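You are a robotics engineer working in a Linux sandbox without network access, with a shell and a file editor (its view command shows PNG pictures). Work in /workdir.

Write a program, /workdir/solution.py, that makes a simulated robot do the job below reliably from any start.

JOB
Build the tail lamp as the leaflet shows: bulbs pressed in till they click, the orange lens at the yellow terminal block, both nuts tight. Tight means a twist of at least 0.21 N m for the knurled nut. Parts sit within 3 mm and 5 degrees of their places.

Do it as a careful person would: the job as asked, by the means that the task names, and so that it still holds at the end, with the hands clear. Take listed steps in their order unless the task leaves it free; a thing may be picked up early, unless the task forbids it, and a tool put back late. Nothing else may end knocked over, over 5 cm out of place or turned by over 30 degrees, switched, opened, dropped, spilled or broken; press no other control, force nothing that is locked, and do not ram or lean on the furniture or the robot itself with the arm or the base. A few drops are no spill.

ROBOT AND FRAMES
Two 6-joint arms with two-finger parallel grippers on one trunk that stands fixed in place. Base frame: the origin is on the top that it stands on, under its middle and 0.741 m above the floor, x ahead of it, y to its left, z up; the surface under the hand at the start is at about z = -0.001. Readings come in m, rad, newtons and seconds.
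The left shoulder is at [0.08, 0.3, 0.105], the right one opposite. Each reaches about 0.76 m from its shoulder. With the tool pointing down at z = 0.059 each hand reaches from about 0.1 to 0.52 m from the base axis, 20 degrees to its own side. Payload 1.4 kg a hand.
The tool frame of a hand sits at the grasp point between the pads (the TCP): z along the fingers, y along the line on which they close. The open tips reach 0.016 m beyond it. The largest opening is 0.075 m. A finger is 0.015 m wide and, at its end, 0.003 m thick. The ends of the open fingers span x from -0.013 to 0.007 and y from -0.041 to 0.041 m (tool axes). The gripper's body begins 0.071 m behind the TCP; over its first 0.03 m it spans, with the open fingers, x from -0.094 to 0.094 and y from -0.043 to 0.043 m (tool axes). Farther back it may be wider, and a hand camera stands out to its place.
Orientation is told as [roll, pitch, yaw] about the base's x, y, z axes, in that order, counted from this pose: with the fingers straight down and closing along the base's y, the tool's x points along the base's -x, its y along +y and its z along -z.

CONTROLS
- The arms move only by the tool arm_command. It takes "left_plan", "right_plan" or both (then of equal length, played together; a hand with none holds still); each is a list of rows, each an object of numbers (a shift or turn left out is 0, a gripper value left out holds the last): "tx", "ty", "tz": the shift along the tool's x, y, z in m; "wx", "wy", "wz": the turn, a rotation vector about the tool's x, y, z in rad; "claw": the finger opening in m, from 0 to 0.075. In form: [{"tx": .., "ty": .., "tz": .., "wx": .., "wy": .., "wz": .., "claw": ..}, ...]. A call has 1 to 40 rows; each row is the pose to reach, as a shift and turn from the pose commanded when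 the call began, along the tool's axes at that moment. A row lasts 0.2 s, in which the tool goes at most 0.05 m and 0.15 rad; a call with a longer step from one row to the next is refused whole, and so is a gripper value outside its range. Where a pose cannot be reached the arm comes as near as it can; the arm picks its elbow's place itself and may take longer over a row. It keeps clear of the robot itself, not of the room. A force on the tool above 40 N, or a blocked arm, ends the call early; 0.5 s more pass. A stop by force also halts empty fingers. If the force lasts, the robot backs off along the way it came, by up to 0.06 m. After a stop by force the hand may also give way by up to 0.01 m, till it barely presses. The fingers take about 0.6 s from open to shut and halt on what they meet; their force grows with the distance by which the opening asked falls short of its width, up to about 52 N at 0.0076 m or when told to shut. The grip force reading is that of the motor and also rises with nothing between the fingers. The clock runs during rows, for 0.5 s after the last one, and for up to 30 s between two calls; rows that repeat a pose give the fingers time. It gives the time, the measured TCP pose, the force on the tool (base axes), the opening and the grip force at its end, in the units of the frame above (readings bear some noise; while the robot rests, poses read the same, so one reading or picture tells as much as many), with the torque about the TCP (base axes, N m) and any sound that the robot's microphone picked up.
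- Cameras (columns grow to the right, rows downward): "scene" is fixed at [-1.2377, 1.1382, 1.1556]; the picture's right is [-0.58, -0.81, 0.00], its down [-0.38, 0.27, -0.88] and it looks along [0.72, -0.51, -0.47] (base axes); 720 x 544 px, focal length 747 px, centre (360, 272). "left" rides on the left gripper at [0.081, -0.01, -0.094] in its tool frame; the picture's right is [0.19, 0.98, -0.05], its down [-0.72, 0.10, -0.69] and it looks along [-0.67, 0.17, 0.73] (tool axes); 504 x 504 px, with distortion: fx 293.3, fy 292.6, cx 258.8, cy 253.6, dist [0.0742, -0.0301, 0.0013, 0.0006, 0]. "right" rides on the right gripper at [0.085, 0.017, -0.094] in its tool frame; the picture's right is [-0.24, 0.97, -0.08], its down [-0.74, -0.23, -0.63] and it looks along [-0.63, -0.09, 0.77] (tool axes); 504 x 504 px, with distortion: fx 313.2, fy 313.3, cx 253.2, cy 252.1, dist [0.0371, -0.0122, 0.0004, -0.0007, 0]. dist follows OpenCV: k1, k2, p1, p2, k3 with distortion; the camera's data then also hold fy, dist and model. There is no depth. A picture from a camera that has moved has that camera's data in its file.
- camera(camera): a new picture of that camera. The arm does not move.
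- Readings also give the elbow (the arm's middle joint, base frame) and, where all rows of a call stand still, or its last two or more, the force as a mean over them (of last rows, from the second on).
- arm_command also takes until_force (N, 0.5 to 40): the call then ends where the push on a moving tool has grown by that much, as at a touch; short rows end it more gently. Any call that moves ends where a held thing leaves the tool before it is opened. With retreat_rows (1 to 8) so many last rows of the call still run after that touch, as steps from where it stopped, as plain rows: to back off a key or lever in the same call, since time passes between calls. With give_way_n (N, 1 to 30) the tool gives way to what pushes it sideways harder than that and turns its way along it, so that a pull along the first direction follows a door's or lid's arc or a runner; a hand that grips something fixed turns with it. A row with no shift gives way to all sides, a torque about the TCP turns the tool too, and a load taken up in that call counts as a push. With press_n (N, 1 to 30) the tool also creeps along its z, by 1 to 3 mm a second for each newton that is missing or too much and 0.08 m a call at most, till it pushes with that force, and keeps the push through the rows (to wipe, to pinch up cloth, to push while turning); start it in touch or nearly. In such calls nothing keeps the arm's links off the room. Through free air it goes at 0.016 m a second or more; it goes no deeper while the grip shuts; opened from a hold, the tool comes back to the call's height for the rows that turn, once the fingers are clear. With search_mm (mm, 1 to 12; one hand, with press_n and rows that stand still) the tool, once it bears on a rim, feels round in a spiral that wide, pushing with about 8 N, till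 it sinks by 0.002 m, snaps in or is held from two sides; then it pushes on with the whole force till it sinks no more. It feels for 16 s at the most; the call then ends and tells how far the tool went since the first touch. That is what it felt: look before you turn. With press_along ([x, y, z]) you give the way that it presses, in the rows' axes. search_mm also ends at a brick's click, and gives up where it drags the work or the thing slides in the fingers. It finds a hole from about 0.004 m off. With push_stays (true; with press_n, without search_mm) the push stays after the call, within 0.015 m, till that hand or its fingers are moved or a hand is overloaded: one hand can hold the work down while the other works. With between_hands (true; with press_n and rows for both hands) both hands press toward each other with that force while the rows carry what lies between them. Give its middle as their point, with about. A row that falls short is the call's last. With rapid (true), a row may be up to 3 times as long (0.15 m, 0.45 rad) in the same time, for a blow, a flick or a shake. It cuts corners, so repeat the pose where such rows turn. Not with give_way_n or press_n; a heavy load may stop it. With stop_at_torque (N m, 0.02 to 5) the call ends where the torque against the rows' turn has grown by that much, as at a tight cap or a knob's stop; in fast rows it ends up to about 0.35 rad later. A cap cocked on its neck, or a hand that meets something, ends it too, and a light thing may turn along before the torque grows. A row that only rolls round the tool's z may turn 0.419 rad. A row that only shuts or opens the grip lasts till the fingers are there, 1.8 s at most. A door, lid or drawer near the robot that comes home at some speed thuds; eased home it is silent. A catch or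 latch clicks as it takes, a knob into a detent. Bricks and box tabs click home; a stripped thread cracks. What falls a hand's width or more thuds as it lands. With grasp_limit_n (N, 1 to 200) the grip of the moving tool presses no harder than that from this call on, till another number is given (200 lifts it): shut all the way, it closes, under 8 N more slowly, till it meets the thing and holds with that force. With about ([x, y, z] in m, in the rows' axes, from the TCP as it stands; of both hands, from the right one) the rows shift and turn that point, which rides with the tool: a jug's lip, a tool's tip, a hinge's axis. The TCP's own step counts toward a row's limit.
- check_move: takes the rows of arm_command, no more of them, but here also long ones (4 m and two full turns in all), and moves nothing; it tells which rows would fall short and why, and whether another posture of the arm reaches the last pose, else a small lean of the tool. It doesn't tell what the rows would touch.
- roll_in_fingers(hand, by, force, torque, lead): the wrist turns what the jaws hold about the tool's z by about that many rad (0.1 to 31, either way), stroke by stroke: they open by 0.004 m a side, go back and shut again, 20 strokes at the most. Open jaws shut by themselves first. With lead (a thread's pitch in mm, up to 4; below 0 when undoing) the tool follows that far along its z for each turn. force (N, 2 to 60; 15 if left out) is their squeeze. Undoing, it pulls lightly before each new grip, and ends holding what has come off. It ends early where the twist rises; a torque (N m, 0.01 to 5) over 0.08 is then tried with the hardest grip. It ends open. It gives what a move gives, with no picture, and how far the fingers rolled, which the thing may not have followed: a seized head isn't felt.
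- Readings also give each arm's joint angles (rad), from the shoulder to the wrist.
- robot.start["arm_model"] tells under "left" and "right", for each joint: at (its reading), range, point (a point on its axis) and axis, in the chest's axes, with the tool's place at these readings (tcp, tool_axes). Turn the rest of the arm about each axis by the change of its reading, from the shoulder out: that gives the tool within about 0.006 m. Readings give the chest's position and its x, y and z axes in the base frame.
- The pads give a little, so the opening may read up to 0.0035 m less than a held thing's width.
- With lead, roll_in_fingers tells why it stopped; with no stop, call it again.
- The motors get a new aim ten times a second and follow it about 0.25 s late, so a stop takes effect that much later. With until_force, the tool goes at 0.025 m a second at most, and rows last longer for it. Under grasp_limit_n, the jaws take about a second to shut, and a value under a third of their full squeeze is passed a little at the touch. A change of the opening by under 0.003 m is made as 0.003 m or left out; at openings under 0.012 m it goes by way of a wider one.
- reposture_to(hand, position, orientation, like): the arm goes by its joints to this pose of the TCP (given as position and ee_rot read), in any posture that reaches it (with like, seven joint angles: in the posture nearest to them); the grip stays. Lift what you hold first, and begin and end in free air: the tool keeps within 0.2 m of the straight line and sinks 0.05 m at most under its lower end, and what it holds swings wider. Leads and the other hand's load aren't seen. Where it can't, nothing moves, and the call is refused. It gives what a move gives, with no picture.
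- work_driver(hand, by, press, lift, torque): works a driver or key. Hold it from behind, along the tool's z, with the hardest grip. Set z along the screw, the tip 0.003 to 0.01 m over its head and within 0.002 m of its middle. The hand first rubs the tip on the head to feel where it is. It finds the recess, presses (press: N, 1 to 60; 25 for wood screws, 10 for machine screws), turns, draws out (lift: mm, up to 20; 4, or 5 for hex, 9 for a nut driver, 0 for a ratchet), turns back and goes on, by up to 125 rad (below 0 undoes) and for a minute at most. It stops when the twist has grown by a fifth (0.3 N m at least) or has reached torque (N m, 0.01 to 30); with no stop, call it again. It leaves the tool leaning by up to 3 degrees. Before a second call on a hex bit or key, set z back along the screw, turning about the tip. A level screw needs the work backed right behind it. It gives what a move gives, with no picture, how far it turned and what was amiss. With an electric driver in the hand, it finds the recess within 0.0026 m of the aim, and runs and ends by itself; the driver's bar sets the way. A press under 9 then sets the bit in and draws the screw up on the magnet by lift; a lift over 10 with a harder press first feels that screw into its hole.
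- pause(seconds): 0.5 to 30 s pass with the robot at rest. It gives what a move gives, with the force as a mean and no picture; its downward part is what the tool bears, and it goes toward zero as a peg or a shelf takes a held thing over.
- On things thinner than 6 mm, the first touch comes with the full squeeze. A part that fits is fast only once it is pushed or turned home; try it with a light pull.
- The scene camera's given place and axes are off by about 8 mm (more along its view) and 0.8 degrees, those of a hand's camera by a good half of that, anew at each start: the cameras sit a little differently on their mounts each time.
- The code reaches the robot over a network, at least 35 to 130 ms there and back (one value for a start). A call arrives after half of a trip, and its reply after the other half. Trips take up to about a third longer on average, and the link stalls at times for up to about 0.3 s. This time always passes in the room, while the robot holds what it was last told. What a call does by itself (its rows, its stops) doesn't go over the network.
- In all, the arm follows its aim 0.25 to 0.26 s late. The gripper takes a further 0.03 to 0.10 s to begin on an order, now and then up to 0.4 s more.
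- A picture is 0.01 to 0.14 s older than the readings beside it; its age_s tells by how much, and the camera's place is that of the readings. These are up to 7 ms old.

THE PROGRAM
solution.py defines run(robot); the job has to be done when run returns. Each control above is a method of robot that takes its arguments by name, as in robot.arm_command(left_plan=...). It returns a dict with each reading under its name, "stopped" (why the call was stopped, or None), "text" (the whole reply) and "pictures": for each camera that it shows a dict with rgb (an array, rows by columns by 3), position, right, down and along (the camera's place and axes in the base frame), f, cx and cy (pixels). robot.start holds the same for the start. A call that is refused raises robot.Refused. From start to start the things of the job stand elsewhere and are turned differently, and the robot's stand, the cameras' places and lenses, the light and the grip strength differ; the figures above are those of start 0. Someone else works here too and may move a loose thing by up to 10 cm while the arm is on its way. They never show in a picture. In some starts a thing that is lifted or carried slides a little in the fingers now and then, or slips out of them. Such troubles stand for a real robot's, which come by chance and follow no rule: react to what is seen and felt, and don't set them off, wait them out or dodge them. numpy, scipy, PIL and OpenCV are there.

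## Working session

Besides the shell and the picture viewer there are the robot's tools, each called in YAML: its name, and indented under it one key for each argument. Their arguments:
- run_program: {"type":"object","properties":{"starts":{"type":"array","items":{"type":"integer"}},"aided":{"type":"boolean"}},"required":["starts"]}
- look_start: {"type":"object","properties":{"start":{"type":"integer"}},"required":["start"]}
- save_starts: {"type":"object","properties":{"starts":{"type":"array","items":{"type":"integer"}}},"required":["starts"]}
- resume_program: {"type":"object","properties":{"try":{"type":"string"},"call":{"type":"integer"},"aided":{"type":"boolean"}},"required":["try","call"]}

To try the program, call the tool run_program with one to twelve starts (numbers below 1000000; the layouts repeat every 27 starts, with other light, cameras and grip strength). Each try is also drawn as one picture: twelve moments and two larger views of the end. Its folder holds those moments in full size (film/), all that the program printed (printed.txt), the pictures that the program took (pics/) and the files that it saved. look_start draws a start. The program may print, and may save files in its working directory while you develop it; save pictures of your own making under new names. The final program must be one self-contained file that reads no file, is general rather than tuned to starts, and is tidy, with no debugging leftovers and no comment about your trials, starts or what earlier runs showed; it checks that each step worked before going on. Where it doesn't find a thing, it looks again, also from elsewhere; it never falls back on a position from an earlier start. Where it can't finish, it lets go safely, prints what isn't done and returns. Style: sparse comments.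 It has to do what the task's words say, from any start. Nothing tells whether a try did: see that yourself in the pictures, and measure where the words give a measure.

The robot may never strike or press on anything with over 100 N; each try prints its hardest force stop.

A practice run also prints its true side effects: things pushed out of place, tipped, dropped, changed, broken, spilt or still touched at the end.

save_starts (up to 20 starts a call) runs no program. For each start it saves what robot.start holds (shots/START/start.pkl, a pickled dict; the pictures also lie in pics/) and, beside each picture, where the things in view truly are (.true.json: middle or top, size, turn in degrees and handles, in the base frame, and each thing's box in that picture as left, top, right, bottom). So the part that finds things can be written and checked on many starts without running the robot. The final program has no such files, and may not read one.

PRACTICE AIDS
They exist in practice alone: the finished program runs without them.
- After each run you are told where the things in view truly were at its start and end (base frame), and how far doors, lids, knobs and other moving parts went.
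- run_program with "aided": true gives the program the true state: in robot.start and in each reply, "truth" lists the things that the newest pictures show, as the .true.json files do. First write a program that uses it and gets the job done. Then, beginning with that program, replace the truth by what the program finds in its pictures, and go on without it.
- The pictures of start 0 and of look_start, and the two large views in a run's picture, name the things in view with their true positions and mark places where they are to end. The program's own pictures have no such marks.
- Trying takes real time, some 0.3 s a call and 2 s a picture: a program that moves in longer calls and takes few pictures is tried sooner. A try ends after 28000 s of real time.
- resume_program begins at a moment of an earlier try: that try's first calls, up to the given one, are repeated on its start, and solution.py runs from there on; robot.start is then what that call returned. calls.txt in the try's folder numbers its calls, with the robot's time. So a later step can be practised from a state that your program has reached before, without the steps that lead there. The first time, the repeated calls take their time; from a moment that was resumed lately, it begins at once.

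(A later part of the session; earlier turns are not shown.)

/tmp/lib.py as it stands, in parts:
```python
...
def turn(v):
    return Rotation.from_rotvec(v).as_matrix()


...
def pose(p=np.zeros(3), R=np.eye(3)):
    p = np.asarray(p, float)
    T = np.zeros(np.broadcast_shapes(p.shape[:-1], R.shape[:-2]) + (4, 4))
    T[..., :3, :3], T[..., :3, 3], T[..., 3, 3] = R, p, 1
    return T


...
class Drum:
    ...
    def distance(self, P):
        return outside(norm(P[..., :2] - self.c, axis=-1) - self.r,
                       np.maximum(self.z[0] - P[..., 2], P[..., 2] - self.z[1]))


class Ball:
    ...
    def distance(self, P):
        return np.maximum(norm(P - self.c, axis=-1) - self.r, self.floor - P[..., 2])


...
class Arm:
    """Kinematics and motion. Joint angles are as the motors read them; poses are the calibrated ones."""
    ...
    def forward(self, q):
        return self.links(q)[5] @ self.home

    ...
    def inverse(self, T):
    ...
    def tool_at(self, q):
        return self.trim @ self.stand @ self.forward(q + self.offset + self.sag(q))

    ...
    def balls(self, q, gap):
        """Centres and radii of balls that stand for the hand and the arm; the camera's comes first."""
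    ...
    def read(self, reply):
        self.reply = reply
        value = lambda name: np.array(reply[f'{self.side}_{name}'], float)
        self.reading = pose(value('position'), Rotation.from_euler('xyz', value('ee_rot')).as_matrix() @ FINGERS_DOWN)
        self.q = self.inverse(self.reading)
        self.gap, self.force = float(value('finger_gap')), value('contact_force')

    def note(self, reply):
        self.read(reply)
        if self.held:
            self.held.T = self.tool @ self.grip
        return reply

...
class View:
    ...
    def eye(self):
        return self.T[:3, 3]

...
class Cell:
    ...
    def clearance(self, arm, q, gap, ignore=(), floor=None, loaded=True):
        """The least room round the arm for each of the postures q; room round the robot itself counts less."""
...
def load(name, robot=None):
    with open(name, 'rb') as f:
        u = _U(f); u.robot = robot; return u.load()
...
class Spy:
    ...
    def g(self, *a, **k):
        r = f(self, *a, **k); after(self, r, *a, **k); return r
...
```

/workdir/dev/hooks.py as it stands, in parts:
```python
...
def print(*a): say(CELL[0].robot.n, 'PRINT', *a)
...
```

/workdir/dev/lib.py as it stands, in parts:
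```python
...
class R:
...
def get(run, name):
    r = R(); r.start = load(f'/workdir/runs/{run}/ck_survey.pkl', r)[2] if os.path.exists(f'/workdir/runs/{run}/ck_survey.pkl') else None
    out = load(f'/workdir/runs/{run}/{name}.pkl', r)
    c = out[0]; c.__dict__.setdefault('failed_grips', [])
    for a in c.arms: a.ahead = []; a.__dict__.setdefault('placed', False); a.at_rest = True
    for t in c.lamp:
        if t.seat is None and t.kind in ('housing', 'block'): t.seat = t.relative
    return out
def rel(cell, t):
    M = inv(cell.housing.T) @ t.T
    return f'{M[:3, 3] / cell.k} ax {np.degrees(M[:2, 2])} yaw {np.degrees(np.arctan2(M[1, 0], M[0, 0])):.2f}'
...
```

```bash
cd /workdir/dev; ls ../runs/054_start240/d06[0-7]*; sed -n 634,646p ../runs/054_start240/calls.txt; cat > t78.py <<'E'
from lib import *
run = '054_start240'
c, views, t, T = get(run, 'd0626_grasp')
log = {e[0]: e for e in pickle.load(open(f'../runs/{run}/calls.pkl', 'rb'))}
L, Rr = c.arms
Rr.read(log[632][3]); Rr.held, Rr.grip = t, inv(Rr.tool) @ t.T; print('grip', Rr.grip[:3, 3], Rr.gap)
Rr.trim = np.eye(4); Rr.note(log[638][3]); L.read(log[638][3]); L.trim = np.eye(4)
print(rel(c, t))
rows = log[643][2]['left_plan']
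T0 = L.forward(L.aim)
Q = L.inverse(np.array([T0 @ pose([r['tx'], r['ty'], r['tz']], turn(np.array([r['wx'], r['wy'], r['wz']]))) for r in rows]))
D, s = Rr.balls(Rr.q, Rr.gap)
L.read(log[643][3])
for q in list(Q[6:]) + [L.q]:
    C, r = L.balls(q, 0.075); ap = norm(C[:, None] - D, axis=-1) - r[:, None] - s; i, j = np.unravel_index(ap.argmin(), ap.shape)
    print(q, L.tool_at(q)[:3, 3] * 1e3, 'bezel', round((t.distance(C) - r).min() * 1e3), 'arm', round(ap.min() * 1e3), i, j, c.clearance(L, q[None], .075) * 1e3)
E
python3 t78.py
```

```text
../runs/054_start240/d0606_obs.pkl
../runs/054_start240/d0611_obs.pkl
../runs/054_start240/d0618_verify.pkl
../runs/054_start240/d0626_grasp.pkl
../runs/054_start240/d0660_hunt.pkl
../runs/054_start240/d0677_hunt.pkl
634 775.0 s arm_command
635 776.0 s pause
636 776.0 s camera
637 776.2 s check_move
638 781.4 s arm_command
639 782.8 s check_move
640 782.9 s check_move
641 782.9 s check_move
642 783.0 s check_move
643 786.8 s arm_command
644 787.6 s arm_command
645 789.3 s arm_command
646 791.3 s arm_command
grip [-0.02  0.    0.02] 0.0569
[ 2.1  -2.51 93.66] ax [-1.18  0.48] yaw 179.98
[-0.93 -0.23  2.08  1.36  1.18  0.18] [213.95 372.75 131.52] bezel 62 arm 117 0 26 [28.]
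[-0.93 -0.28  2.14  1.37  1.1   0.23] [214.45 351.21 133.89] bezel 50 arm 107 0 26 [28.]
[-0.93 -0.33  2.2   1.38  1.02  0.27] [214.87 330.82 136.66] bezel 45 arm 98 0 26 [28.]
[-0.94 -0.39  2.27  1.39  0.94  0.31] [215.21 311.69 139.73] bezel 30 arm 93 0 26 [28.]
[-0.94 -0.44  2.33  1.4   0.86  0.35] [215.43 293.9  143.01] bezel 21 arm 88 27 51 [20.7]
[-0.94 -0.49  2.39  1.42  0.79  0.39] [215.51 277.54 146.41] bezel 21 arm 74 27 51 [20.93]
[-0.94 -0.54  2.45  1.43  0.71  0.43] [215.45 262.67 149.83] bezel 24 arm 63 27 51 [20.31]
[-0.94 -0.57  2.53  1.39  0.65  0.46] [216.68 254.14 144.04] bezel 20 arm 60 27 51 [16.36]
[-0.94 -0.54  2.61  1.29  0.65  0.45] [216.45 254.3  121.76] bezel 20 arm 67 0 26 [11.4]
[-0.94 -0.53  2.65  1.24  0.65  0.44] [215.71 253.49 110.78] bezel 20 arm 61 0 26 [8.33]
[-0.95 -0.55  2.59  1.33  0.67  0.44] [213.57 253.98 125.02] bezel 22 arm 69 0 26 [9.92]
```

```bash
cd /workdir; grep -h "'stopped'" runs/0[345]*/log.txt | cut -c1-175 | sed 's/^[0-9]* //; s/row [0-9]*/row N/' | sort | uniq -c
```

```text
      1 arm_command {'stopped': "stopped in row N (left hand): the arm was blocked (arm near the robot's body); the commanded pose is now the measured one", 'stops so far': 1, 's
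      1 arm_command {'stopped': 'stopped in row N (left hand): the force on the tool passed its limit at 48 N (the readings are from after the stop); the commanded pose is now the
      1 arm_command {'stopped': 'stopped in row N (left hand): the held thing left the tool; the commanded pose is now the measured one', 'stopped in row 6 (left hand)': 'the held
      1 arm_command {'stopped': 'stopped in row N (left hand): the torque grew by the amount asked; the commanded pose is now the measured one', 'stopped in row 13 (left hand)': 
      1 arm_command {'stopped': 'stopped in row N (right hand): the held thing left the tool; the commanded pose is now the measured one', 'stopped in row 1 (right hand)': 'the he
      3 arm_command {'stopped': 'stopped in row N (right hand): the held thing left the tool; the commanded pose is now the measured one', 'stopped in row 5 (right hand)': 'the he
      1 roll_in_fingers {'stopped': 'the grip shut on nothing', 'fingers rolled': 0.873, 'strokes': 1}
      2 roll_in_fingers {'stopped': 'the jaws are shut, and hold nothing'}
```

```bash
cd /workdir/dev; cat > t79.py <<'E'
from lib import *
import glob
for f in sorted(glob.glob('../runs/0[345]*/calls.pkl')):
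    run = f.split('/')[2]
    if not os.path.exists(f'../runs/{run}/ck_survey.pkl'): continue
    log = pickle.load(open(f, 'rb'))
    if not any(e[3].get('stopped') for e in log): continue
    r = R(); r.start = load(f'../runs/{run}/ck_survey.pkl', r)[2]
    stop = [e for e in log if e[3].get('stopped')][0]
    side = 'right' if 'left_plan' in stop[2] else 'left'
    for reset in (0, 1):
        a = Arm(r, side); T = a.reading; out = []
        for n, name, k, rep in log:
            a.read(rep)
            if side + '_plan' in k:
                w = k[side + '_plan'][-1]; g = lambda s: np.array([w.get(s + c, 0) for c in 'xyz'])
                T = T @ pose(g('t'), turn(g('w') + 1e-12))
                if n > stop[0]: out.append(a.inverse(T) - a.q)
            if n == stop[0]:
                off = a.inverse(T) - a.q
                if reset: T = a.reading
        out = np.array(out)[:40]
        print(run, side, stop[3]['stopped'][30:60], reset, off * 1e3, 'mid', (np.percentile(out, 90, 0) + np.percentile(out, 10, 0)) * 500)
E
python3 t79.py
```

```text
039_start176 left  the held thing left the tool; 0 [ 12.53   6.36 -11.71  -5.29  11.98  -5.85] mid [  1.32   4.13  14.57 -16.51  15.22 -15.9 ]
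039_start176 left  the held thing left the tool; 1 [ 12.53   6.36 -11.71  -5.29  11.98  -5.85] mid [-1.6   4.13  4.31 -9.61  0.03  1.69]
039_start180 left  the held thing left the tool; 0 [ 4.2   2.48 -4.36 -3.47  5.66 -8.25] mid [  2.34  -1.92  15.54 -18.55   8.63 -10.47]
039_start180 left  the held thing left the tool; 1 [ 4.2   2.48 -4.36 -3.47  5.66 -8.25] mid [ -0.02   3.51   4.21 -14.48   3.36   0.52]
041_start186 right the force on the tool passed i 0 [ -8.94 -11.82  -6.54  13.57  11.74  -8.77] mid [ -5.21 -17.65   6.91   6.39   9.58  -8.51]
041_start186 right the force on the tool passed i 1 [ -8.94 -11.82  -6.54  13.57  11.74  -8.77] mid [ 0.32 -2.5  -0.22 -3.   -0.8   0.96]
053_start224 left  the held thing left the tool; 0 [ -9.65 -11.11  -5.22  10.45   1.26  -7.22] mid [ 4.16 -9.45  2.83  4.34  7.08  6.38]
053_start224 left  the held thing left the tool; 1 [ -9.65 -11.11  -5.22  10.45   1.26  -7.22] mid [-0.47  2.67  1.88 -5.8   0.61 -0.24]
054_start239 right the held thing left the tool;  0 [ -9.27   1.61  -0.55   1.22   6.08 -10.02] mid [ -5.39  -5.68  17.58 -11.86   4.36  -7.3 ]
054_start239 right the held thing left the tool;  1 [ -9.27   1.61  -0.55   1.22   6.08 -10.02] mid [ 3.5  -1.21  3.3  -9.06  0.9   2.26]
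054_start240 right  the arm was blocked (arm near 0 [  5.28   0.57 -14.06 -27.28   0.25   7.28] mid [  3.09   1.57 -15.64 -33.57  -0.93   4.72]
054_start240 right  the arm was blocked (arm near 1 [  5.28   0.57 -14.06 -27.28   0.25   7.28] mid [-2.48 -6.05 -2.66 -2.42 -2.1  -1.87]
```

```bash
cd /workdir; ls; wc -l src/*.py; cat src/c_arm.py
```

```text
__pycache__
build.sh
crop.py
crop2.py
dev
ed.py
lg
lint.py
mont.py
pic.py
pics
runs
shots
show_truth.py
sm
smoke.py
solution.py
src
src_038
src_040
src_045
src_053
start0
summ.py
tag
v
   110 src/a_geom.py
   256 src/b_shapes.py
   282 src/c_arm.py
   338 src/d_vision.py
   400 src/e_cell.py
   200 src/f_survey.py
   223 src/g_hands.py
   316 src/h_job.py
  2125 total
# ---------------------------------------------------------------- one arm

class Arm:
    """Kinematics and motion. Joint angles are as the motors read them; poses are the calibrated ones."""
    JOINTS = [0, 1, 3, 4, 5, 6]
    SQUARE = np.array([0, 0, 1, 1, 1, 0]) * np.pi / 2
    ELBOW_NEARLY_STRAIGHT = 0.42
    STIFFNESS = np.array([80, 80, 80, 10, 10, 10])  # N m per rad
    DRAG = np.array([4.5, 3.5, 2.8, 5.5, 7, 6.5]) * 1e-3  # rad
    DRAG_UNDER_WEIGHT = np.array([0, 1.06, 1.1, 2.1, 8.3, 0]) * 1e-3  # rad per N m
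    SCATTER = 0.002
    SAG = np.array([0, 0.7, 1.5, 4.1, 5.5, 0]) * 1e-3  # rad per N m that the motors don't see
    PLAY_UNDER_WEIGHT = np.array([0, 4.5, 0, 1.9, 2.6, 0]) * 1e-3
    PLAY = np.array([2.8, 0.7, 0.2, 0.4, 0.9, 1.0]) * 1e-3

    def __init__(self, robot, side):
        self.robot, self.side = robot, side
        start = robot.start
        model = start['arm_model'][side]
        self.limits = np.array(model['range'])[self.JOINTS]
        self.limits[2, 0] = self.ELBOW_NEARLY_STRAIGHT
        self.measure_links(model, np.array(start['chest position']))
        self.read(start)
        self.aim, self.play, self.bias = self.q.copy(), np.zeros(6), np.zeros(6)
        self.mount = inv(self.reading) @ View(start['pictures'][side]).T
        self.stand, self.offset, self.trim = np.eye(4), np.zeros(6), np.eye(4)
        self.mask_margin = 14
        self.held = self.grip = None
        self.clicked = self.placed = False
        self.at_rest = True
        self.unsure, self.ahead = 0.0, []

    def measure_links(self, model, chest):
        T, points, axes = np.eye(4), [], []
        for j, angle in zip(self.JOINTS, self.SQUARE):
            point, axis = model['point'][j] + chest, unit(np.array(model['axis'][j]))
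            points.append(put(T, point))
            axes.append(T[:3, :3] @ axis)
            T = T @ twist(np.r_[0, 0, 0, axis * (angle - model['at'][j])], point)
        self.points, self.axes = np.array(points), np.round(axes)
        self.home = pose(put(T, model['tcp'] + chest), FINGERS_DOWN)
        self.points[4] = self.points[5] = [points[5][0], points[5][1], points[4][2]]
        self.base = self.points[0] * [1, 1, 0]

    def links(self, q):
        T, frames = np.eye(4), []
        for j in range(6):
            R = about(self.axes[j], q[..., j] - self.SQUARE[j])
            T = T @ pose(self.points[j] - R @ self.points[j], R)
            frames.append(T)
        return frames

    def forward(self, q):
        return self.links(q)[5] @ self.home

    def jacobian(self, q, point):
        frames = self.links(q)
        axes = np.array([T[:3, :3] @ a for T, a in zip(frames, self.axes)])
        points = np.array([put(T, p) for T, p in zip(frames, self.points)])
        return np.vstack([np.cross(axes, point - points).T, axes.T])

    def inverse(self, T):
        M = T @ inv(self.home)
        shoulder, elbow, wrist, hub = (complex(p[0], -p[2]) for p in self.points[1:5] - self.base)
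        w = put(M, self.points[4]) - self.base
        heading = np.arctan2(w[..., 1], w[..., 0])
        R = about(Z, -heading) @ M[..., :3, :3]
        pitch = np.arctan2(R[..., 0, 2], R[..., 2, 2])
        goal = np.hypot(w[..., 0], w[..., 1]) - 1j * w[..., 2] - (hub - wrist) * np.exp(1j * pitch) - shoulder
        upper, fore = elbow - shoulder, wrist - elbow
        cosine = (abs(goal) ** 2 - abs(upper) ** 2 - abs(fore) ** 2) / (2 * abs(upper * fore))
        bend = np.arccos(np.clip(cosine, -1, 1)) - np.angle(fore / upper)
        lean = np.angle(goal / (upper + fore * np.exp(1j * bend)))
        angles = [heading, lean, bend, pitch - lean - bend, -np.arcsin(np.clip(R[..., 1, 2], -1, 1)),
                  np.arctan2(R[..., 1, 0], R[..., 1, 1])]
        return np.stack(angles, -1) * self.axes.sum(1) + self.SQUARE

    def weight(self, q):
        frames = self.links(q)
        P = [put(T, p) for T, p in zip(frames, self.points)]
        masses = [(0, P[0]), (1.3, (P[1] + P[2]) / 2), (1.0, (P[2] + P[3]) / 2), (0.45, (P[3] + P[4]) / 2),
                  (0.4, P[5]), (0.8, put(frames[5] @ self.home, [-0.04, 0, -0.1]))]
        moments = [np.cross(sum(m * (at - P[j]) for m, at in masses[j:]), -9.81 * Z) for j in range(6)]
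        return np.stack([(T[..., :3, :3] @ a * M).sum(-1) for T, a, M in zip(frames, self.axes, moments)], -1)

    def friction(self, q):
        """How far each joint trails its aim."""
        return self.DRAG + self.DRAG_UNDER_WEIGHT * np.abs(self.weight(q))

    def burden(self, q):
        """How far the joints' aims have to lead to bear what is held."""
        if self.held is None:
            return np.zeros(6)
        J = self.jacobian(q + self.offset, (self.tool_at(q) @ self.grip)[:3, 3])
        return J[2] * WEIGHT.get(self.held.kind, 0) / self.STIFFNESS

    def sag(self, q):
        torque = self.weight(q)
        return self.SAG * torque + self.PLAY_UNDER_WEIGHT * np.tanh(torque / 0.1)

    def tool_at(self, q):
        return self.trim @ self.stand @ self.forward(q + self.offset + self.sag(q))

    def joints_for(self, T):
        q = self.inverse(inv(self.trim @ self.stand) @ T) - self.offset
        return q - self.sag(q)

    @property
    def tool(self):
        return self.tool_at(self.q + self.play)

    def leeway(self, q):
        """The least room that a joint has to its end."""
        return np.minimum(q - self.limits[:, 0], self.limits[:, 1] - q).min(-1)

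    def feasible(self, q, margin=0.02):
        return np.clip(q, self.limits[:, 0] + margin, self.limits[:, 1] - margin)

    def balls(self, q, gap):
        """Centres and radii of balls that stand for the hand and the arm; the camera's comes first."""
        frames = [self.trim @ self.stand @ T for T in self.links(q + self.offset + self.sag(q))]
        hand = np.vstack([[*put(self.mount, -0.013 * Z), 0.019], hand_balls(gap)])
        shoulder, elbow, wrist, hub = self.points[1:5]
        steps = np.linspace(0, 1, 6)[:, None]
        arm = [put(frames[1], shoulder + steps * (elbow - shoulder)),
               put(frames[2], wrist + steps * (elbow - wrist) * X), put(frames[3], [hub + 0.06 * X, wrist + 0.04 * X])]
        centres = np.concatenate([put(frames[5] @ self.home, hand[:, :3])] + arm, -2)
        return centres, np.r_[hand[:, 3], np.full(14, 0.042)]

    def claimed(self):
        """The balls for the arm as it stands and in the postures that it is about to take."""
        centres, radii = self.balls(np.vstack([self.q, *self.ahead]), self.gap)
        return centres.reshape(-1, 3), np.tile(radii, len(centres))

    def read(self, reply):
        value = lambda name: np.array(reply[f'{self.side}_{name}'], float)
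        self.reading = pose(value('position'), Rotation.from_euler('xyz', value('ee_rot')).as_matrix() @ FINGERS_DOWN)
        self.q = self.inverse(self.reading)
        self.gap, self.force, self.moment = float(value('finger_gap')), value('contact_force'), value('moment')

    def listen(self, reply):
        self.clicked |= any(sound in str(reply.get('heard')) for sound in ('snap', 'click'))
        return reply

    def note(self, reply):
        self.read(self.listen(reply))
        if self.held:
            self.held.T = self.tool @ self.grip
        return reply

    def rows(self, aims):
        relative = inv(self.forward(self.aim)) @ self.forward(np.array(aims))
        turns = turn_of(relative)
        for before, v in zip(turns, turns[1:]):
            if norm(v - before) > np.pi:
                v -= 2 * np.pi * unit(v)
        keys = ('tx', 'ty', 'tz', 'wx', 'wy', 'wz')
        return [dict(zip(keys, row)) for row in np.c_[relative[:, :3, 3], turns].round(7).tolist()]

    def command(self, rows, **options):
        self.placed = self.at_rest = False
        return self.note(self.robot.arm_command(**{self.side + '_plan': rows}, **options))

    def rest(self):
        if not self.at_rest:
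            self.note(self.robot.pause(seconds=0.5))
            self.at_rest = True

    def send(self, aims, claw=None, **options):
        """Runs the joint aims as rows, and tells whether all of them were carried out."""
        for first in range(0, len(aims), 40):
            part = aims[first:first + 40]
            rows = [row if claw is None else dict(row, claw=float(claw)) for row in self.rows(part)]
            reply = self.command(rows, **options)
            if reply['stopped'] or 'out of reach' in reply['text']:
                self.aim, self.unsure = self.q.copy(), 0.8
                return False
            self.aim = np.array(part[-1])
            self.play = -self.PLAY * np.tanh((self.aim - self.q) / 0.003)
        return True

    def allows(self, aims):
        rows = self.rows(np.array(aims)[np.linspace(0, len(aims) - 1, min(len(aims), 16)).astype(int)])
        try:
            return 'fall short' not in self.listen(self.robot.check_move(**{self.side + '_plan': rows}))['text']
        except self.robot.Refused:
            return False

    def ramp(self, aim, step=0.02):
        return list(np.linspace(self.aim, aim, int(np.abs(aim - self.aim).max() / step) + 2)[1:])

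    def paced(self, way, speed):
        """Joint waypoints spaced out into rows that start and end gently."""
        way = np.vstack([self.q, way])
        dense = np.vstack([np.linspace(a, b, 8, endpoint=False) for a, b in zip(way, way[1:])] + [way[-1]])
        T = self.forward(dense)
        effort = np.maximum(norm(np.diff(T[:, :3, 3], axis=0), axis=1) / (0.2 * speed),
                            norm(turn_of(inv(T[:-1]) @ T[1:]), axis=1) / 0.1)
        effort = np.r_[0, np.cumsum(effort + 1e-9)]
        count = int(effort[-1]) + 3
        pace = np.minimum(np.minimum(np.arange(count), np.arange(count)[::-1]) + 1, 3)
        marks = np.cumsum(pace) / pace.sum() * effort[-1]
        return np.array([np.interp(marks, effort, dense[:, j]) for j in range(6)]).T

    def follow(self, way, speed=0.15, **options):
        return self.trace(self.paced(way, speed), **options)

    def trace(self, path, claw=None, free=True, **options):
        """Moves through postures, one a row, each joint's aim leading by what its friction takes."""
        lead, aims = np.zeros(6), []
        for before, q, band in zip(np.vstack([self.q, path]), path, self.friction(path)):
            lead = np.clip(lead + 2 * (q - before), -band, band)
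            aims.append(q + lead + self.bias)
        done = self.send(self.ramp(aims[0], 0.04) + aims[1:], claw, **options)
        if done and free:
            off = self.q + self.bias - self.aim
            off = np.where(np.abs(lead) >= band, self.q - path[-1], off - np.clip(off, -band, band))
            self.aim += self.unsure * off  # a stop leaves the commanded pose only roughly known
            self.bias -= 0.35 * (1 - self.unsure) * off
            self.unsure /= 1 + self.unsure
        return done

    def glide(self, T, speed=0.06, **options):
        way = self.joints_for(line(self.tool, T))
        if self.leeway(way[-1]) < 0:
            raise Setback('a pose is out of reach')
        return self.follow(way, speed, **options)

    def rise(self, by, speed=0.04, free=True):
        self.follow(self.feasible(self.joints_for(line(self.tool, shifted(self.tool, by * Z)))), speed, free=free)

    def press(self, force, point):
        """Bears with that force on what the hand touches at the point, if the arm can in its posture."""
        lead = self.jacobian(self.q + self.offset, point)[:3].T @ force / self.STIFFNESS
        aims = self.ramp(self.q + self.bias + lead + np.clip(lead, -self.friction(self.q), self.friction(self.q)))
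        return self.allows(aims) and self.send(aims)

    def relax(self):
        self.send(self.ramp(self.q + self.bias))

    def miss(self, T, points, tolerance):
        """How far points that ride with the tool are from where T has them, in tolerances, and its Jacobian.

        The tolerances are: sideways, in height, and in angle.
        """
        across, height, angle = tolerance
        now = put(self.tool, points)
        jacobians = [self.jacobian(self.q + self.offset, p) for p in now]
        W = np.diag(1 / np.array([across, across, height] * len(now) + [angle] * 3))
        return (W @ np.r_[(put(T, points) - now).ravel(), turn_of(T @ inv(self.tool))],
                W @ np.vstack([J[:3] for J in jacobians] + [jacobians[0][3:]]))

    def error(self, T, points, tolerance):
        return norm(self.miss(T, points, tolerance)[0].reshape(-1, 3), axis=1).max()

    def settle(self, T, points, tolerance, tries=12, free=True):
        """Nudges as few joints as will do, till the points are within the tolerance."""
        extra = np.zeros(6)
        for _ in range(tries):
            if self.error(T, points, tolerance) < 1:
                return True
            miss, J = self.miss(T, points, tolerance)
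            options = []
            for use in itertools.islice(itertools.product((0, 1), repeat=6), 1, None):
                A = J * use
                step = np.linalg.solve(A.T @ A + 200 * np.eye(6), A.T @ miss)
                options.append((-((A @ step - miss) ** 2).sum() - 0.4 * ((A * self.SCATTER) ** 2).sum(), step))
            step, before = best_of(options, 1)[0], self.q
            way = np.sign(step)
            lead = way * (self.friction(before) - 0.5 * self.SCATTER) + np.where(extra * way > 0, extra, 0)
            self.send([before + self.bias + step + lead])
            moved = self.q - before
            stuck = (way != 0) & (moved * way < 0.0008)
            extra = np.clip(np.where(stuck, extra + 0.0015 * way, 0), -0.006, 0.006)
            if free:
                self.bias -= np.where(stuck | (way == 0), 0, 0.2 * (moved - step))
        return self.error(T, points, tolerance) < 1

    def fingers(self, gap, force=200):
        self.command([dict(claw=float(np.clip(gap, 0, 0.075)))] * 2, grasp_limit_n=force)
```

```bash
cd /workdir; cat src/h_job.py
```

```text
# ---------------------------------------------------------------- fitting one part

# Heights of a part's underside above the housing's foot, in mm: seated, on the rim of its entry, and safely past that.
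SEAT = {'reflector': 25, 'bulb': 14, 'gasket': 29, 'lens': 28.5, 'bezel': 38, 'nut': 42.8}
RIM = {'reflector': 56, 'bulb': 25, 'gasket': 56, 'lens': 35, 'bezel': 59, 'nut': 56}
ENTERED = {'reflector': 53, 'bulb': 19.5, 'gasket': 53, 'lens': 31, 'bezel': 53, 'nut': 52}
ABOVE = {**dict.fromkeys(PLATES, 100), 'bulb': 50, 'lens': 66, 'nut': 70}
OVERTRAVEL = {'lens': 0.01, 'bulb': 0.01, 'nut': 0.008, **dict.fromkeys(PLATES, 0.016)}
LEAN = {'bulb': 20, 'nut': 0, 'lens': 35, **dict.fromkeys(PLATES, 35)}  # degrees between hand and part at the seat
MOST_LEAD = np.array([0.002, 0.002, 0, 0, 0, 0.015])
TURN_STEP, PITCH = np.pi / 24, 1.0  # rad, mm
TIGHT = 0.21 + 0.1  # N m, with a margin for the noise in the wrist's reading


class Fitting:
    """One step of the leaflet: a part of that name goes into its seat, x mm along the housing."""

    def __init__(self, cell, name, x):
        self.cell, self.hands, self.survey = cell, Hands(cell), Survey(cell)
        self.name, self.kind, self.x = name, name.split()[-1], x
        self.arm = self.thing = None
        self.attempts, self.felt_home, self.idle_twists = 0, False, [0.1, 0.1]

    def seat(self, thing=None, height=None):
        """The seat in the housing's frame, or a pose at that height over it, turned as near as may be to the thing."""
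        R = np.eye(3) if thing is None else (inv(self.cell.housing.T) @ thing.T)[:3, :3]
        R = about(Z, np.pi * (R[0, 0] < 0)) if self.kind in PLATES else swing(R[:, 2], Z) @ R
        return pose(np.array([self.x, 0, height or SEAT[self.kind]]) * self.cell.k, R)

    @property
    def goal(self):
        return self.cell.housing.T @ self.seat()

    @property
    def lift(self):
        return (ABOVE[self.kind] - SEAT[self.kind] - 6) * self.cell.k

    def place_of(self, thing):
        """How far the part is off the seat's axis, and how high its underside is at its lowest and highest, in mm."""
        P = self.cell.housing.local(thing.at(feet(self.kind)))
        off = P - put(self.seat(thing), feet(self.kind) * thing.k) / thing.k
        return norm(off[:, :2], axis=1).max(), P[:, 2].min(), P[:, 2].max()

    def has_entered(self, thing):
        off, _, high = self.place_of(thing)
        return off < 6 and high < ENTERED[self.kind]

    def is_seated(self, thing, leeway=1.8):
        off, low, high = self.place_of(thing)
        return off < 2.5 and max(high - SEAT[self.kind], SEAT[self.kind] - low) < leeway

    def attempt(self):
        loose = self.find()
        finish = {'bulb': self.click_in, 'nut': self.screw_on}
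        if self.kind not in finish and self.is_seated(loose[0]):
            self.thing = loose[0]
            return self.verify()
        self.take(loose)
        if not self.has_entered(self.thing):
            self.hands.lift(self.arm)
            self.hands.check_hold(self.arm, self.cell.photo(self.arm))
            self.bring()
            self.enter()
        finish.get(self.kind, self.lay_in)()
        self.verify()

    def find(self):
        """The loose parts that may serve; one that is already in the seat's entry goes before all others."""
        over_seat = shifted(self.goal, np.outer([0, 3, 6, 12], Z) * MM)
        loose = [thing for thing in self.survey.gather(self.name, over_seat) if thing.seat is None]
        x, y, _ = self.cell.housing.local(loose[0].pivot)
        if self.kind in PLATES and abs(x) < 160 and 25 < abs(y) < 72:
            self.hands.drag(self.cell.left, loose[0], self.cell.housing.T[:3, 1] * (np.sign(y) * 92 - y) * MM)
            raise Lost(loose[0], 'had fallen against the housing')
        return [thing for thing in loose if self.has_entered(thing)] or loose

    def take(self, loose):
        """Grips a part so that it can go into its seat; if need be, it is first set down in a handier way."""
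        for _ in range(4):
            self.arm, self.thing, plan, ready = self.choose(loose)
            self.hands.grasp(self.arm, self.thing, plan)
            if ready:
                return
            self.hands.lift(self.arm)
            self.hands.set_down(self.arm)
            loose = [self.thing]
        raise Lost(self.thing, 'cannot be gripped in a way that suits its seat')

    def choose(self, loose):
        """The arm, the part and the grip to use, and whether that grip serves at the seat."""
        cell, hands, bulb = self.cell, self.hands, self.kind == 'bulb'
        aims = [(LEAN[self.kind], [self.goal], self.lift), (60 if bulb else 35, hands.resting_places(loose[0]))]
        arms = cell.arms[::-1] if self.kind in PLATES else cell.arms
        for limit, arm, aim in itertools.product((11 if bulb else np.inf, np.inf), arms, aims + [(100,)] * bulb):
            cell.park(cell.other(arm))
            plans = {thing: hands.plan(arm, thing, thing.T, *aim) for thing in loose}
            thing = min(plans, key=lambda thing: plans[thing][0])
            if plans[thing][0] < limit:
                return arm, thing, plans[thing], aim is aims[0]
        raise Lost(loose[0], 'cannot be gripped as it lies')

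    def bring(self):
        cell, arm = self.cell, self.arm
        cost, poses, _ = self.hands.postures(arm, self.thing, shifted(self.goal, 0.003 * Z), arm.grip[None], self.lift)
        if np.isinf(cost[0]):
            raise Setback(f'the {self.name} cannot be set in as it is held')
        descent = arm.joints_for(shifted(poses[0] @ inv(arm.grip), np.outer([self.lift + 0.003, -0.003], Z)))
        cell.travel(arm, descent[0])
        self.watch(0.18, descent[1:])

    def watch(self, distance, postures):
        """Takes the other hand's camera to where it sees the seat, clear of the postures that this arm will take."""
        cell, other = self.cell, self.cell.other(self.arm)
        points = put(shifted(self.goal, 0.6 * self.lift * Z), np.vstack([feet(self.kind), ring(35, 0, 4)]) * cell.k)
        azimuth = np.arctan2(*(other.base - points.mean(0))[1::-1])
        self.arm.ahead = postures
        vantages = cell.vantages(other, points, bearing(azimuth, 0.9), distance, ignore=cell.things)
        self.arm.ahead = []
        if len(vantages):
            cell.travel(other, vantages, 0.075)

    def move_to(self, height, beyond=0.0, lead=np.zeros(6)):
        """Moves the part to that height on the seat's axis; if the aim lies beyond it, it may bear on something."""
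        T = self.cell.housing.T @ self.seat(self.thing, height)
        tool = shifted(twist(lead, T[:3, 3]) @ T @ inv(self.arm.grip), -beyond * Z)
        self.arm.glide(tool, 0.02 if beyond else 0.03, free=not beyond)

    def enter(self):
        """Lowers the part into its entry; where it lands on the rim, lifts it and aims off against the miss."""
        arm, thing, rim, lead = self.arm, self.thing, RIM[self.kind], np.zeros(6)
        for _ in range(16):
            self.check_lenses(self.hands.observe(arm))
            off, low, _ = self.place_of(thing)
            if off > 25:
                self.bring()
            elif off > 4 and low < rim + 2:
                arm.rise(0.02)
            elif off > 4 or low > rim + 35:
                self.move_to(np.clip(low, rim + 12, rim + 24))
            else:
                self.move_to(rim + 5, 0, lead)
                self.move_to(rim, OVERTRAVEL[self.kind], lead)
                if self.kind == 'bulb':
                    arm.press(-6 * Z, thing.pivot)
                else:
                    self.hands.observe(arm)
                if self.has_entered(thing):
                    return
                miss = twist_of(thing.T @ inv(self.cell.housing.T @ self.seat(thing, rim)), thing.T[:3, 3])
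                lead = np.clip(lead - 0.5 * miss, -MOST_LEAD, MOST_LEAD)
                self.move_to(rim + 14)
        raise Setback(f'the {self.name} does not go in')

    def check_lenses(self, views):
        """Till the bezel is on, the lenses lie loose and may be knocked off."""
        for lens in [part for part in self.cell.lamp if part.kind == 'lens' and self.kind != 'nut']:
            share, count = support(lens, views, self.cell.things)
            if count > 40 and share < 0.25:
                raise Lost(lens, 'is no longer in its seat')

    def lay_in(self):
        """Lowers the part to its seat; where it hangs on something, shifts it this way and that."""
        for shift in np.vstack([0 * Z, ring(0.003, 0, 4), ring(0.005, 0, 6)]):
            lead = np.r_[shift, 0, 0, 0]
            if shift.any():
                self.move_to(np.mean(self.place_of(self.thing)[1:]) + 1, 0.001, lead)
            self.move_to(SEAT[self.kind], 0.003, lead)
            if self.place_of(self.thing)[2] < SEAT[self.kind] + 6:
                break
        self.hands.release(self.arm)

    def click_in(self):
        """Presses harder and harder till the bulb clicks; if it stays silent, its height has to show that it is home."""
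        arm = self.arm
        pressed = all(arm.clicked or arm.press(-force * Z, self.thing.pivot) for force in (8, 13, 18, 23, 28))
        tool = arm.tool
        self.hands.release(arm)
        self.felt_home |= arm.clicked
        if not pressed:
            self.cell.failed_grips.append(tool)
            raise Lost(self.thing, 'could not be pressed home')

    def arc(self):
        """The hand's poses, seen from the nut, along the longest free clockwise turn about it."""
        cell, arm = self.cell, self.arm
        tools = pose(R=about(Z, np.arange(0, 6.28, TURN_STEP))) @ inv(grips(self.thing, 0)[0][0])
        q = arm.joints_for(self.thing.T @ tools)
        order = np.argsort(-q[:, 5] * arm.axes[5, 2])
        free = (arm.leeway(q) > 0.08) & (cell.clearance(arm, q, arm.gap, [self.thing], cell.table) > 0.003)
        longest = max(np.split(order, np.flatnonzero(~free[order])), key=len)[1:]
        if len(longest) < 5:
            raise Setback('there is no room to turn the nut')
        return tools[longest]

    def screw_on(self):
        cell, arm, nut = self.cell, self.arm, self.thing
        self.hands.release(arm)
        cell.park(cell.other(arm))
        start = np.mean(self.place_of(nut)[1:])
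        nut.T = cell.housing.T @ self.seat(height=start)
        arc, gap = self.arc(), arm.gap
        advance = PITCH * (len(arc) - 1) * TURN_STEP / (2 * np.pi)
        cell.travel(arm, arm.joints_for(shifted(nut.T @ arc[0], 0.025 * Z)))
        cell.anchor([cell.photo(arm)])
        for height in np.arange(start, SEAT['nut'] - 5, -advance):
            nut.T = cell.housing.T @ self.seat(height=max(height, SEAT['nut']))
            tools = nut.T @ arc
            arm.glide(tools[0], 0.03)
            arm.settle(tools[0], [PAD], ROUGH, 3)
            stroke = arm.joints_for(tools)
            self.felt_home = self.turn_nut(stroke[1:], height - advance < SEAT['nut'] + 0.3)
            if self.felt_home:
                self.hands.let_go(arm, gap)
                return self.watch(0.18, [])
            arm.fingers(gap)
            arm.trace(stroke[-2::-1])
        raise Lost(nut, 'does not get tight')

    def turn_nut(self, stroke, near):
        """Turns with a light grip or, near the seat, firmly and step by step; tells whether the nut is tight."""
        arm, idle, twists = self.arm, np.median(self.idle_twists), [0]
        near = near or self.idle_twists[-1] > idle + 0.08
        arm.fingers(0, 200 if near else 18)
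        for part in stroke[:, None] if near else [stroke]:
            if abs(arm.gap + 0.0015 - WIDTH['nut'] * self.cell.k) > 0.003 or not arm.trace(part, free=False):
                raise Lost(self.thing, 'has slipped from the fingers')
            (twists if near else self.idle_twists).append(arm.moment[2])
            if np.mean(twists[-2:]) > idle + TIGHT:
                return True
        return False

    def verify(self):
        """Checks with both cameras that the part is in its seat; from then on it counts as part of the lamp."""
        cell, thing = self.cell, self.thing
        views = [cell.photo(arm) for arm in cell.arms]
        thing.seat = self.seat(thing)
        thing.ride(cell.housing)
        cell.anchor(views)
        share = track(thing, views, cell.things, spread(0.0002, 0.002, 0.015, 0.003), draws=400, count=2)
        enough, leeway = (0.35, 4.5) if self.felt_home else (0.45, 1.8)
        if share < enough or not self.is_seated(thing, leeway):
            raise Lost(thing, 'does not sit in its place')


# ---------------------------------------------------------------- the job

class Job:
    STEPS = ([('reflector', 0)] + [('bulb', x) for x in SOCKETS] + [('gasket', 0)] + list(zip(LENSES, SOCKETS))
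             + [('bezel', 0)] + [('nut', x) for x in STUDS])
    ATTEMPTS = 12

    def __init__(self, robot):
        self.cell = Cell(robot)
        self.hands = Hands(self.cell)
        self.fittings = [Fitting(self.cell, *step) for step in self.STEPS]

    @property
    def undone(self):
        return [fitting for fitting in self.fittings if fitting.thing not in self.cell.lamp]

    def prepare(self):
        calibration = Calibration(self.cell)
        calibration.run()
        Survey(self.cell).run([view for view, *_ in calibration.sightings])

    def work(self):
        troubled = False
        while self.undone:
            fitting = self.undone[0]
            fitting.attempts += 1
            if fitting.attempts > self.ATTEMPTS:
                raise Setback('too many attempts failed')
            try:
                if troubled:
                    self.recover()
                fitting.attempt()
                troubled = False
            except (Setback, self.cell.robot.Refused) as setback:
                print(f'Setback: {setback}.')
                self.cell.forget(getattr(setback, 'thing', None))
                troubled = True

    def recover(self):
        """Gets both hands empty and up in free air; what they held has to be found again."""
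        cell = self.cell
        for arm in cell.arms:
            thing = arm.held
            if self.hands.holds(arm):
                arm.relax()
                self.hands.lift(arm)
                cell.park(cell.other(arm))
                self.hands.set_down(arm)
            elif arm.tool[2, 3] < cell.floor + 0.05:
                self.hands.let_go(arm, arm.gap + 0.008)
            arm.held = None
            cell.forget(thing)

    def withdraw(self):
        for arm in self.cell.arms[::-1] * 2:
            try:
                self.recover()
                self.cell.park(arm)
            except (Setback, self.cell.robot.Refused) as reason:
                print(f'While withdrawing: {reason}.')


def run(robot):
    job = Job(robot)
    try:
        job.prepare()
        job.work()
    except (Setback, robot.Refused) as reason:
        print(f'Stopped: {reason}.')
    job.withdraw()
    missing = ', '.join(fitting.name for fitting in job.undone)
    print(f'Not fitted: {missing}.' if missing else 'The tail lamp is built.')
```

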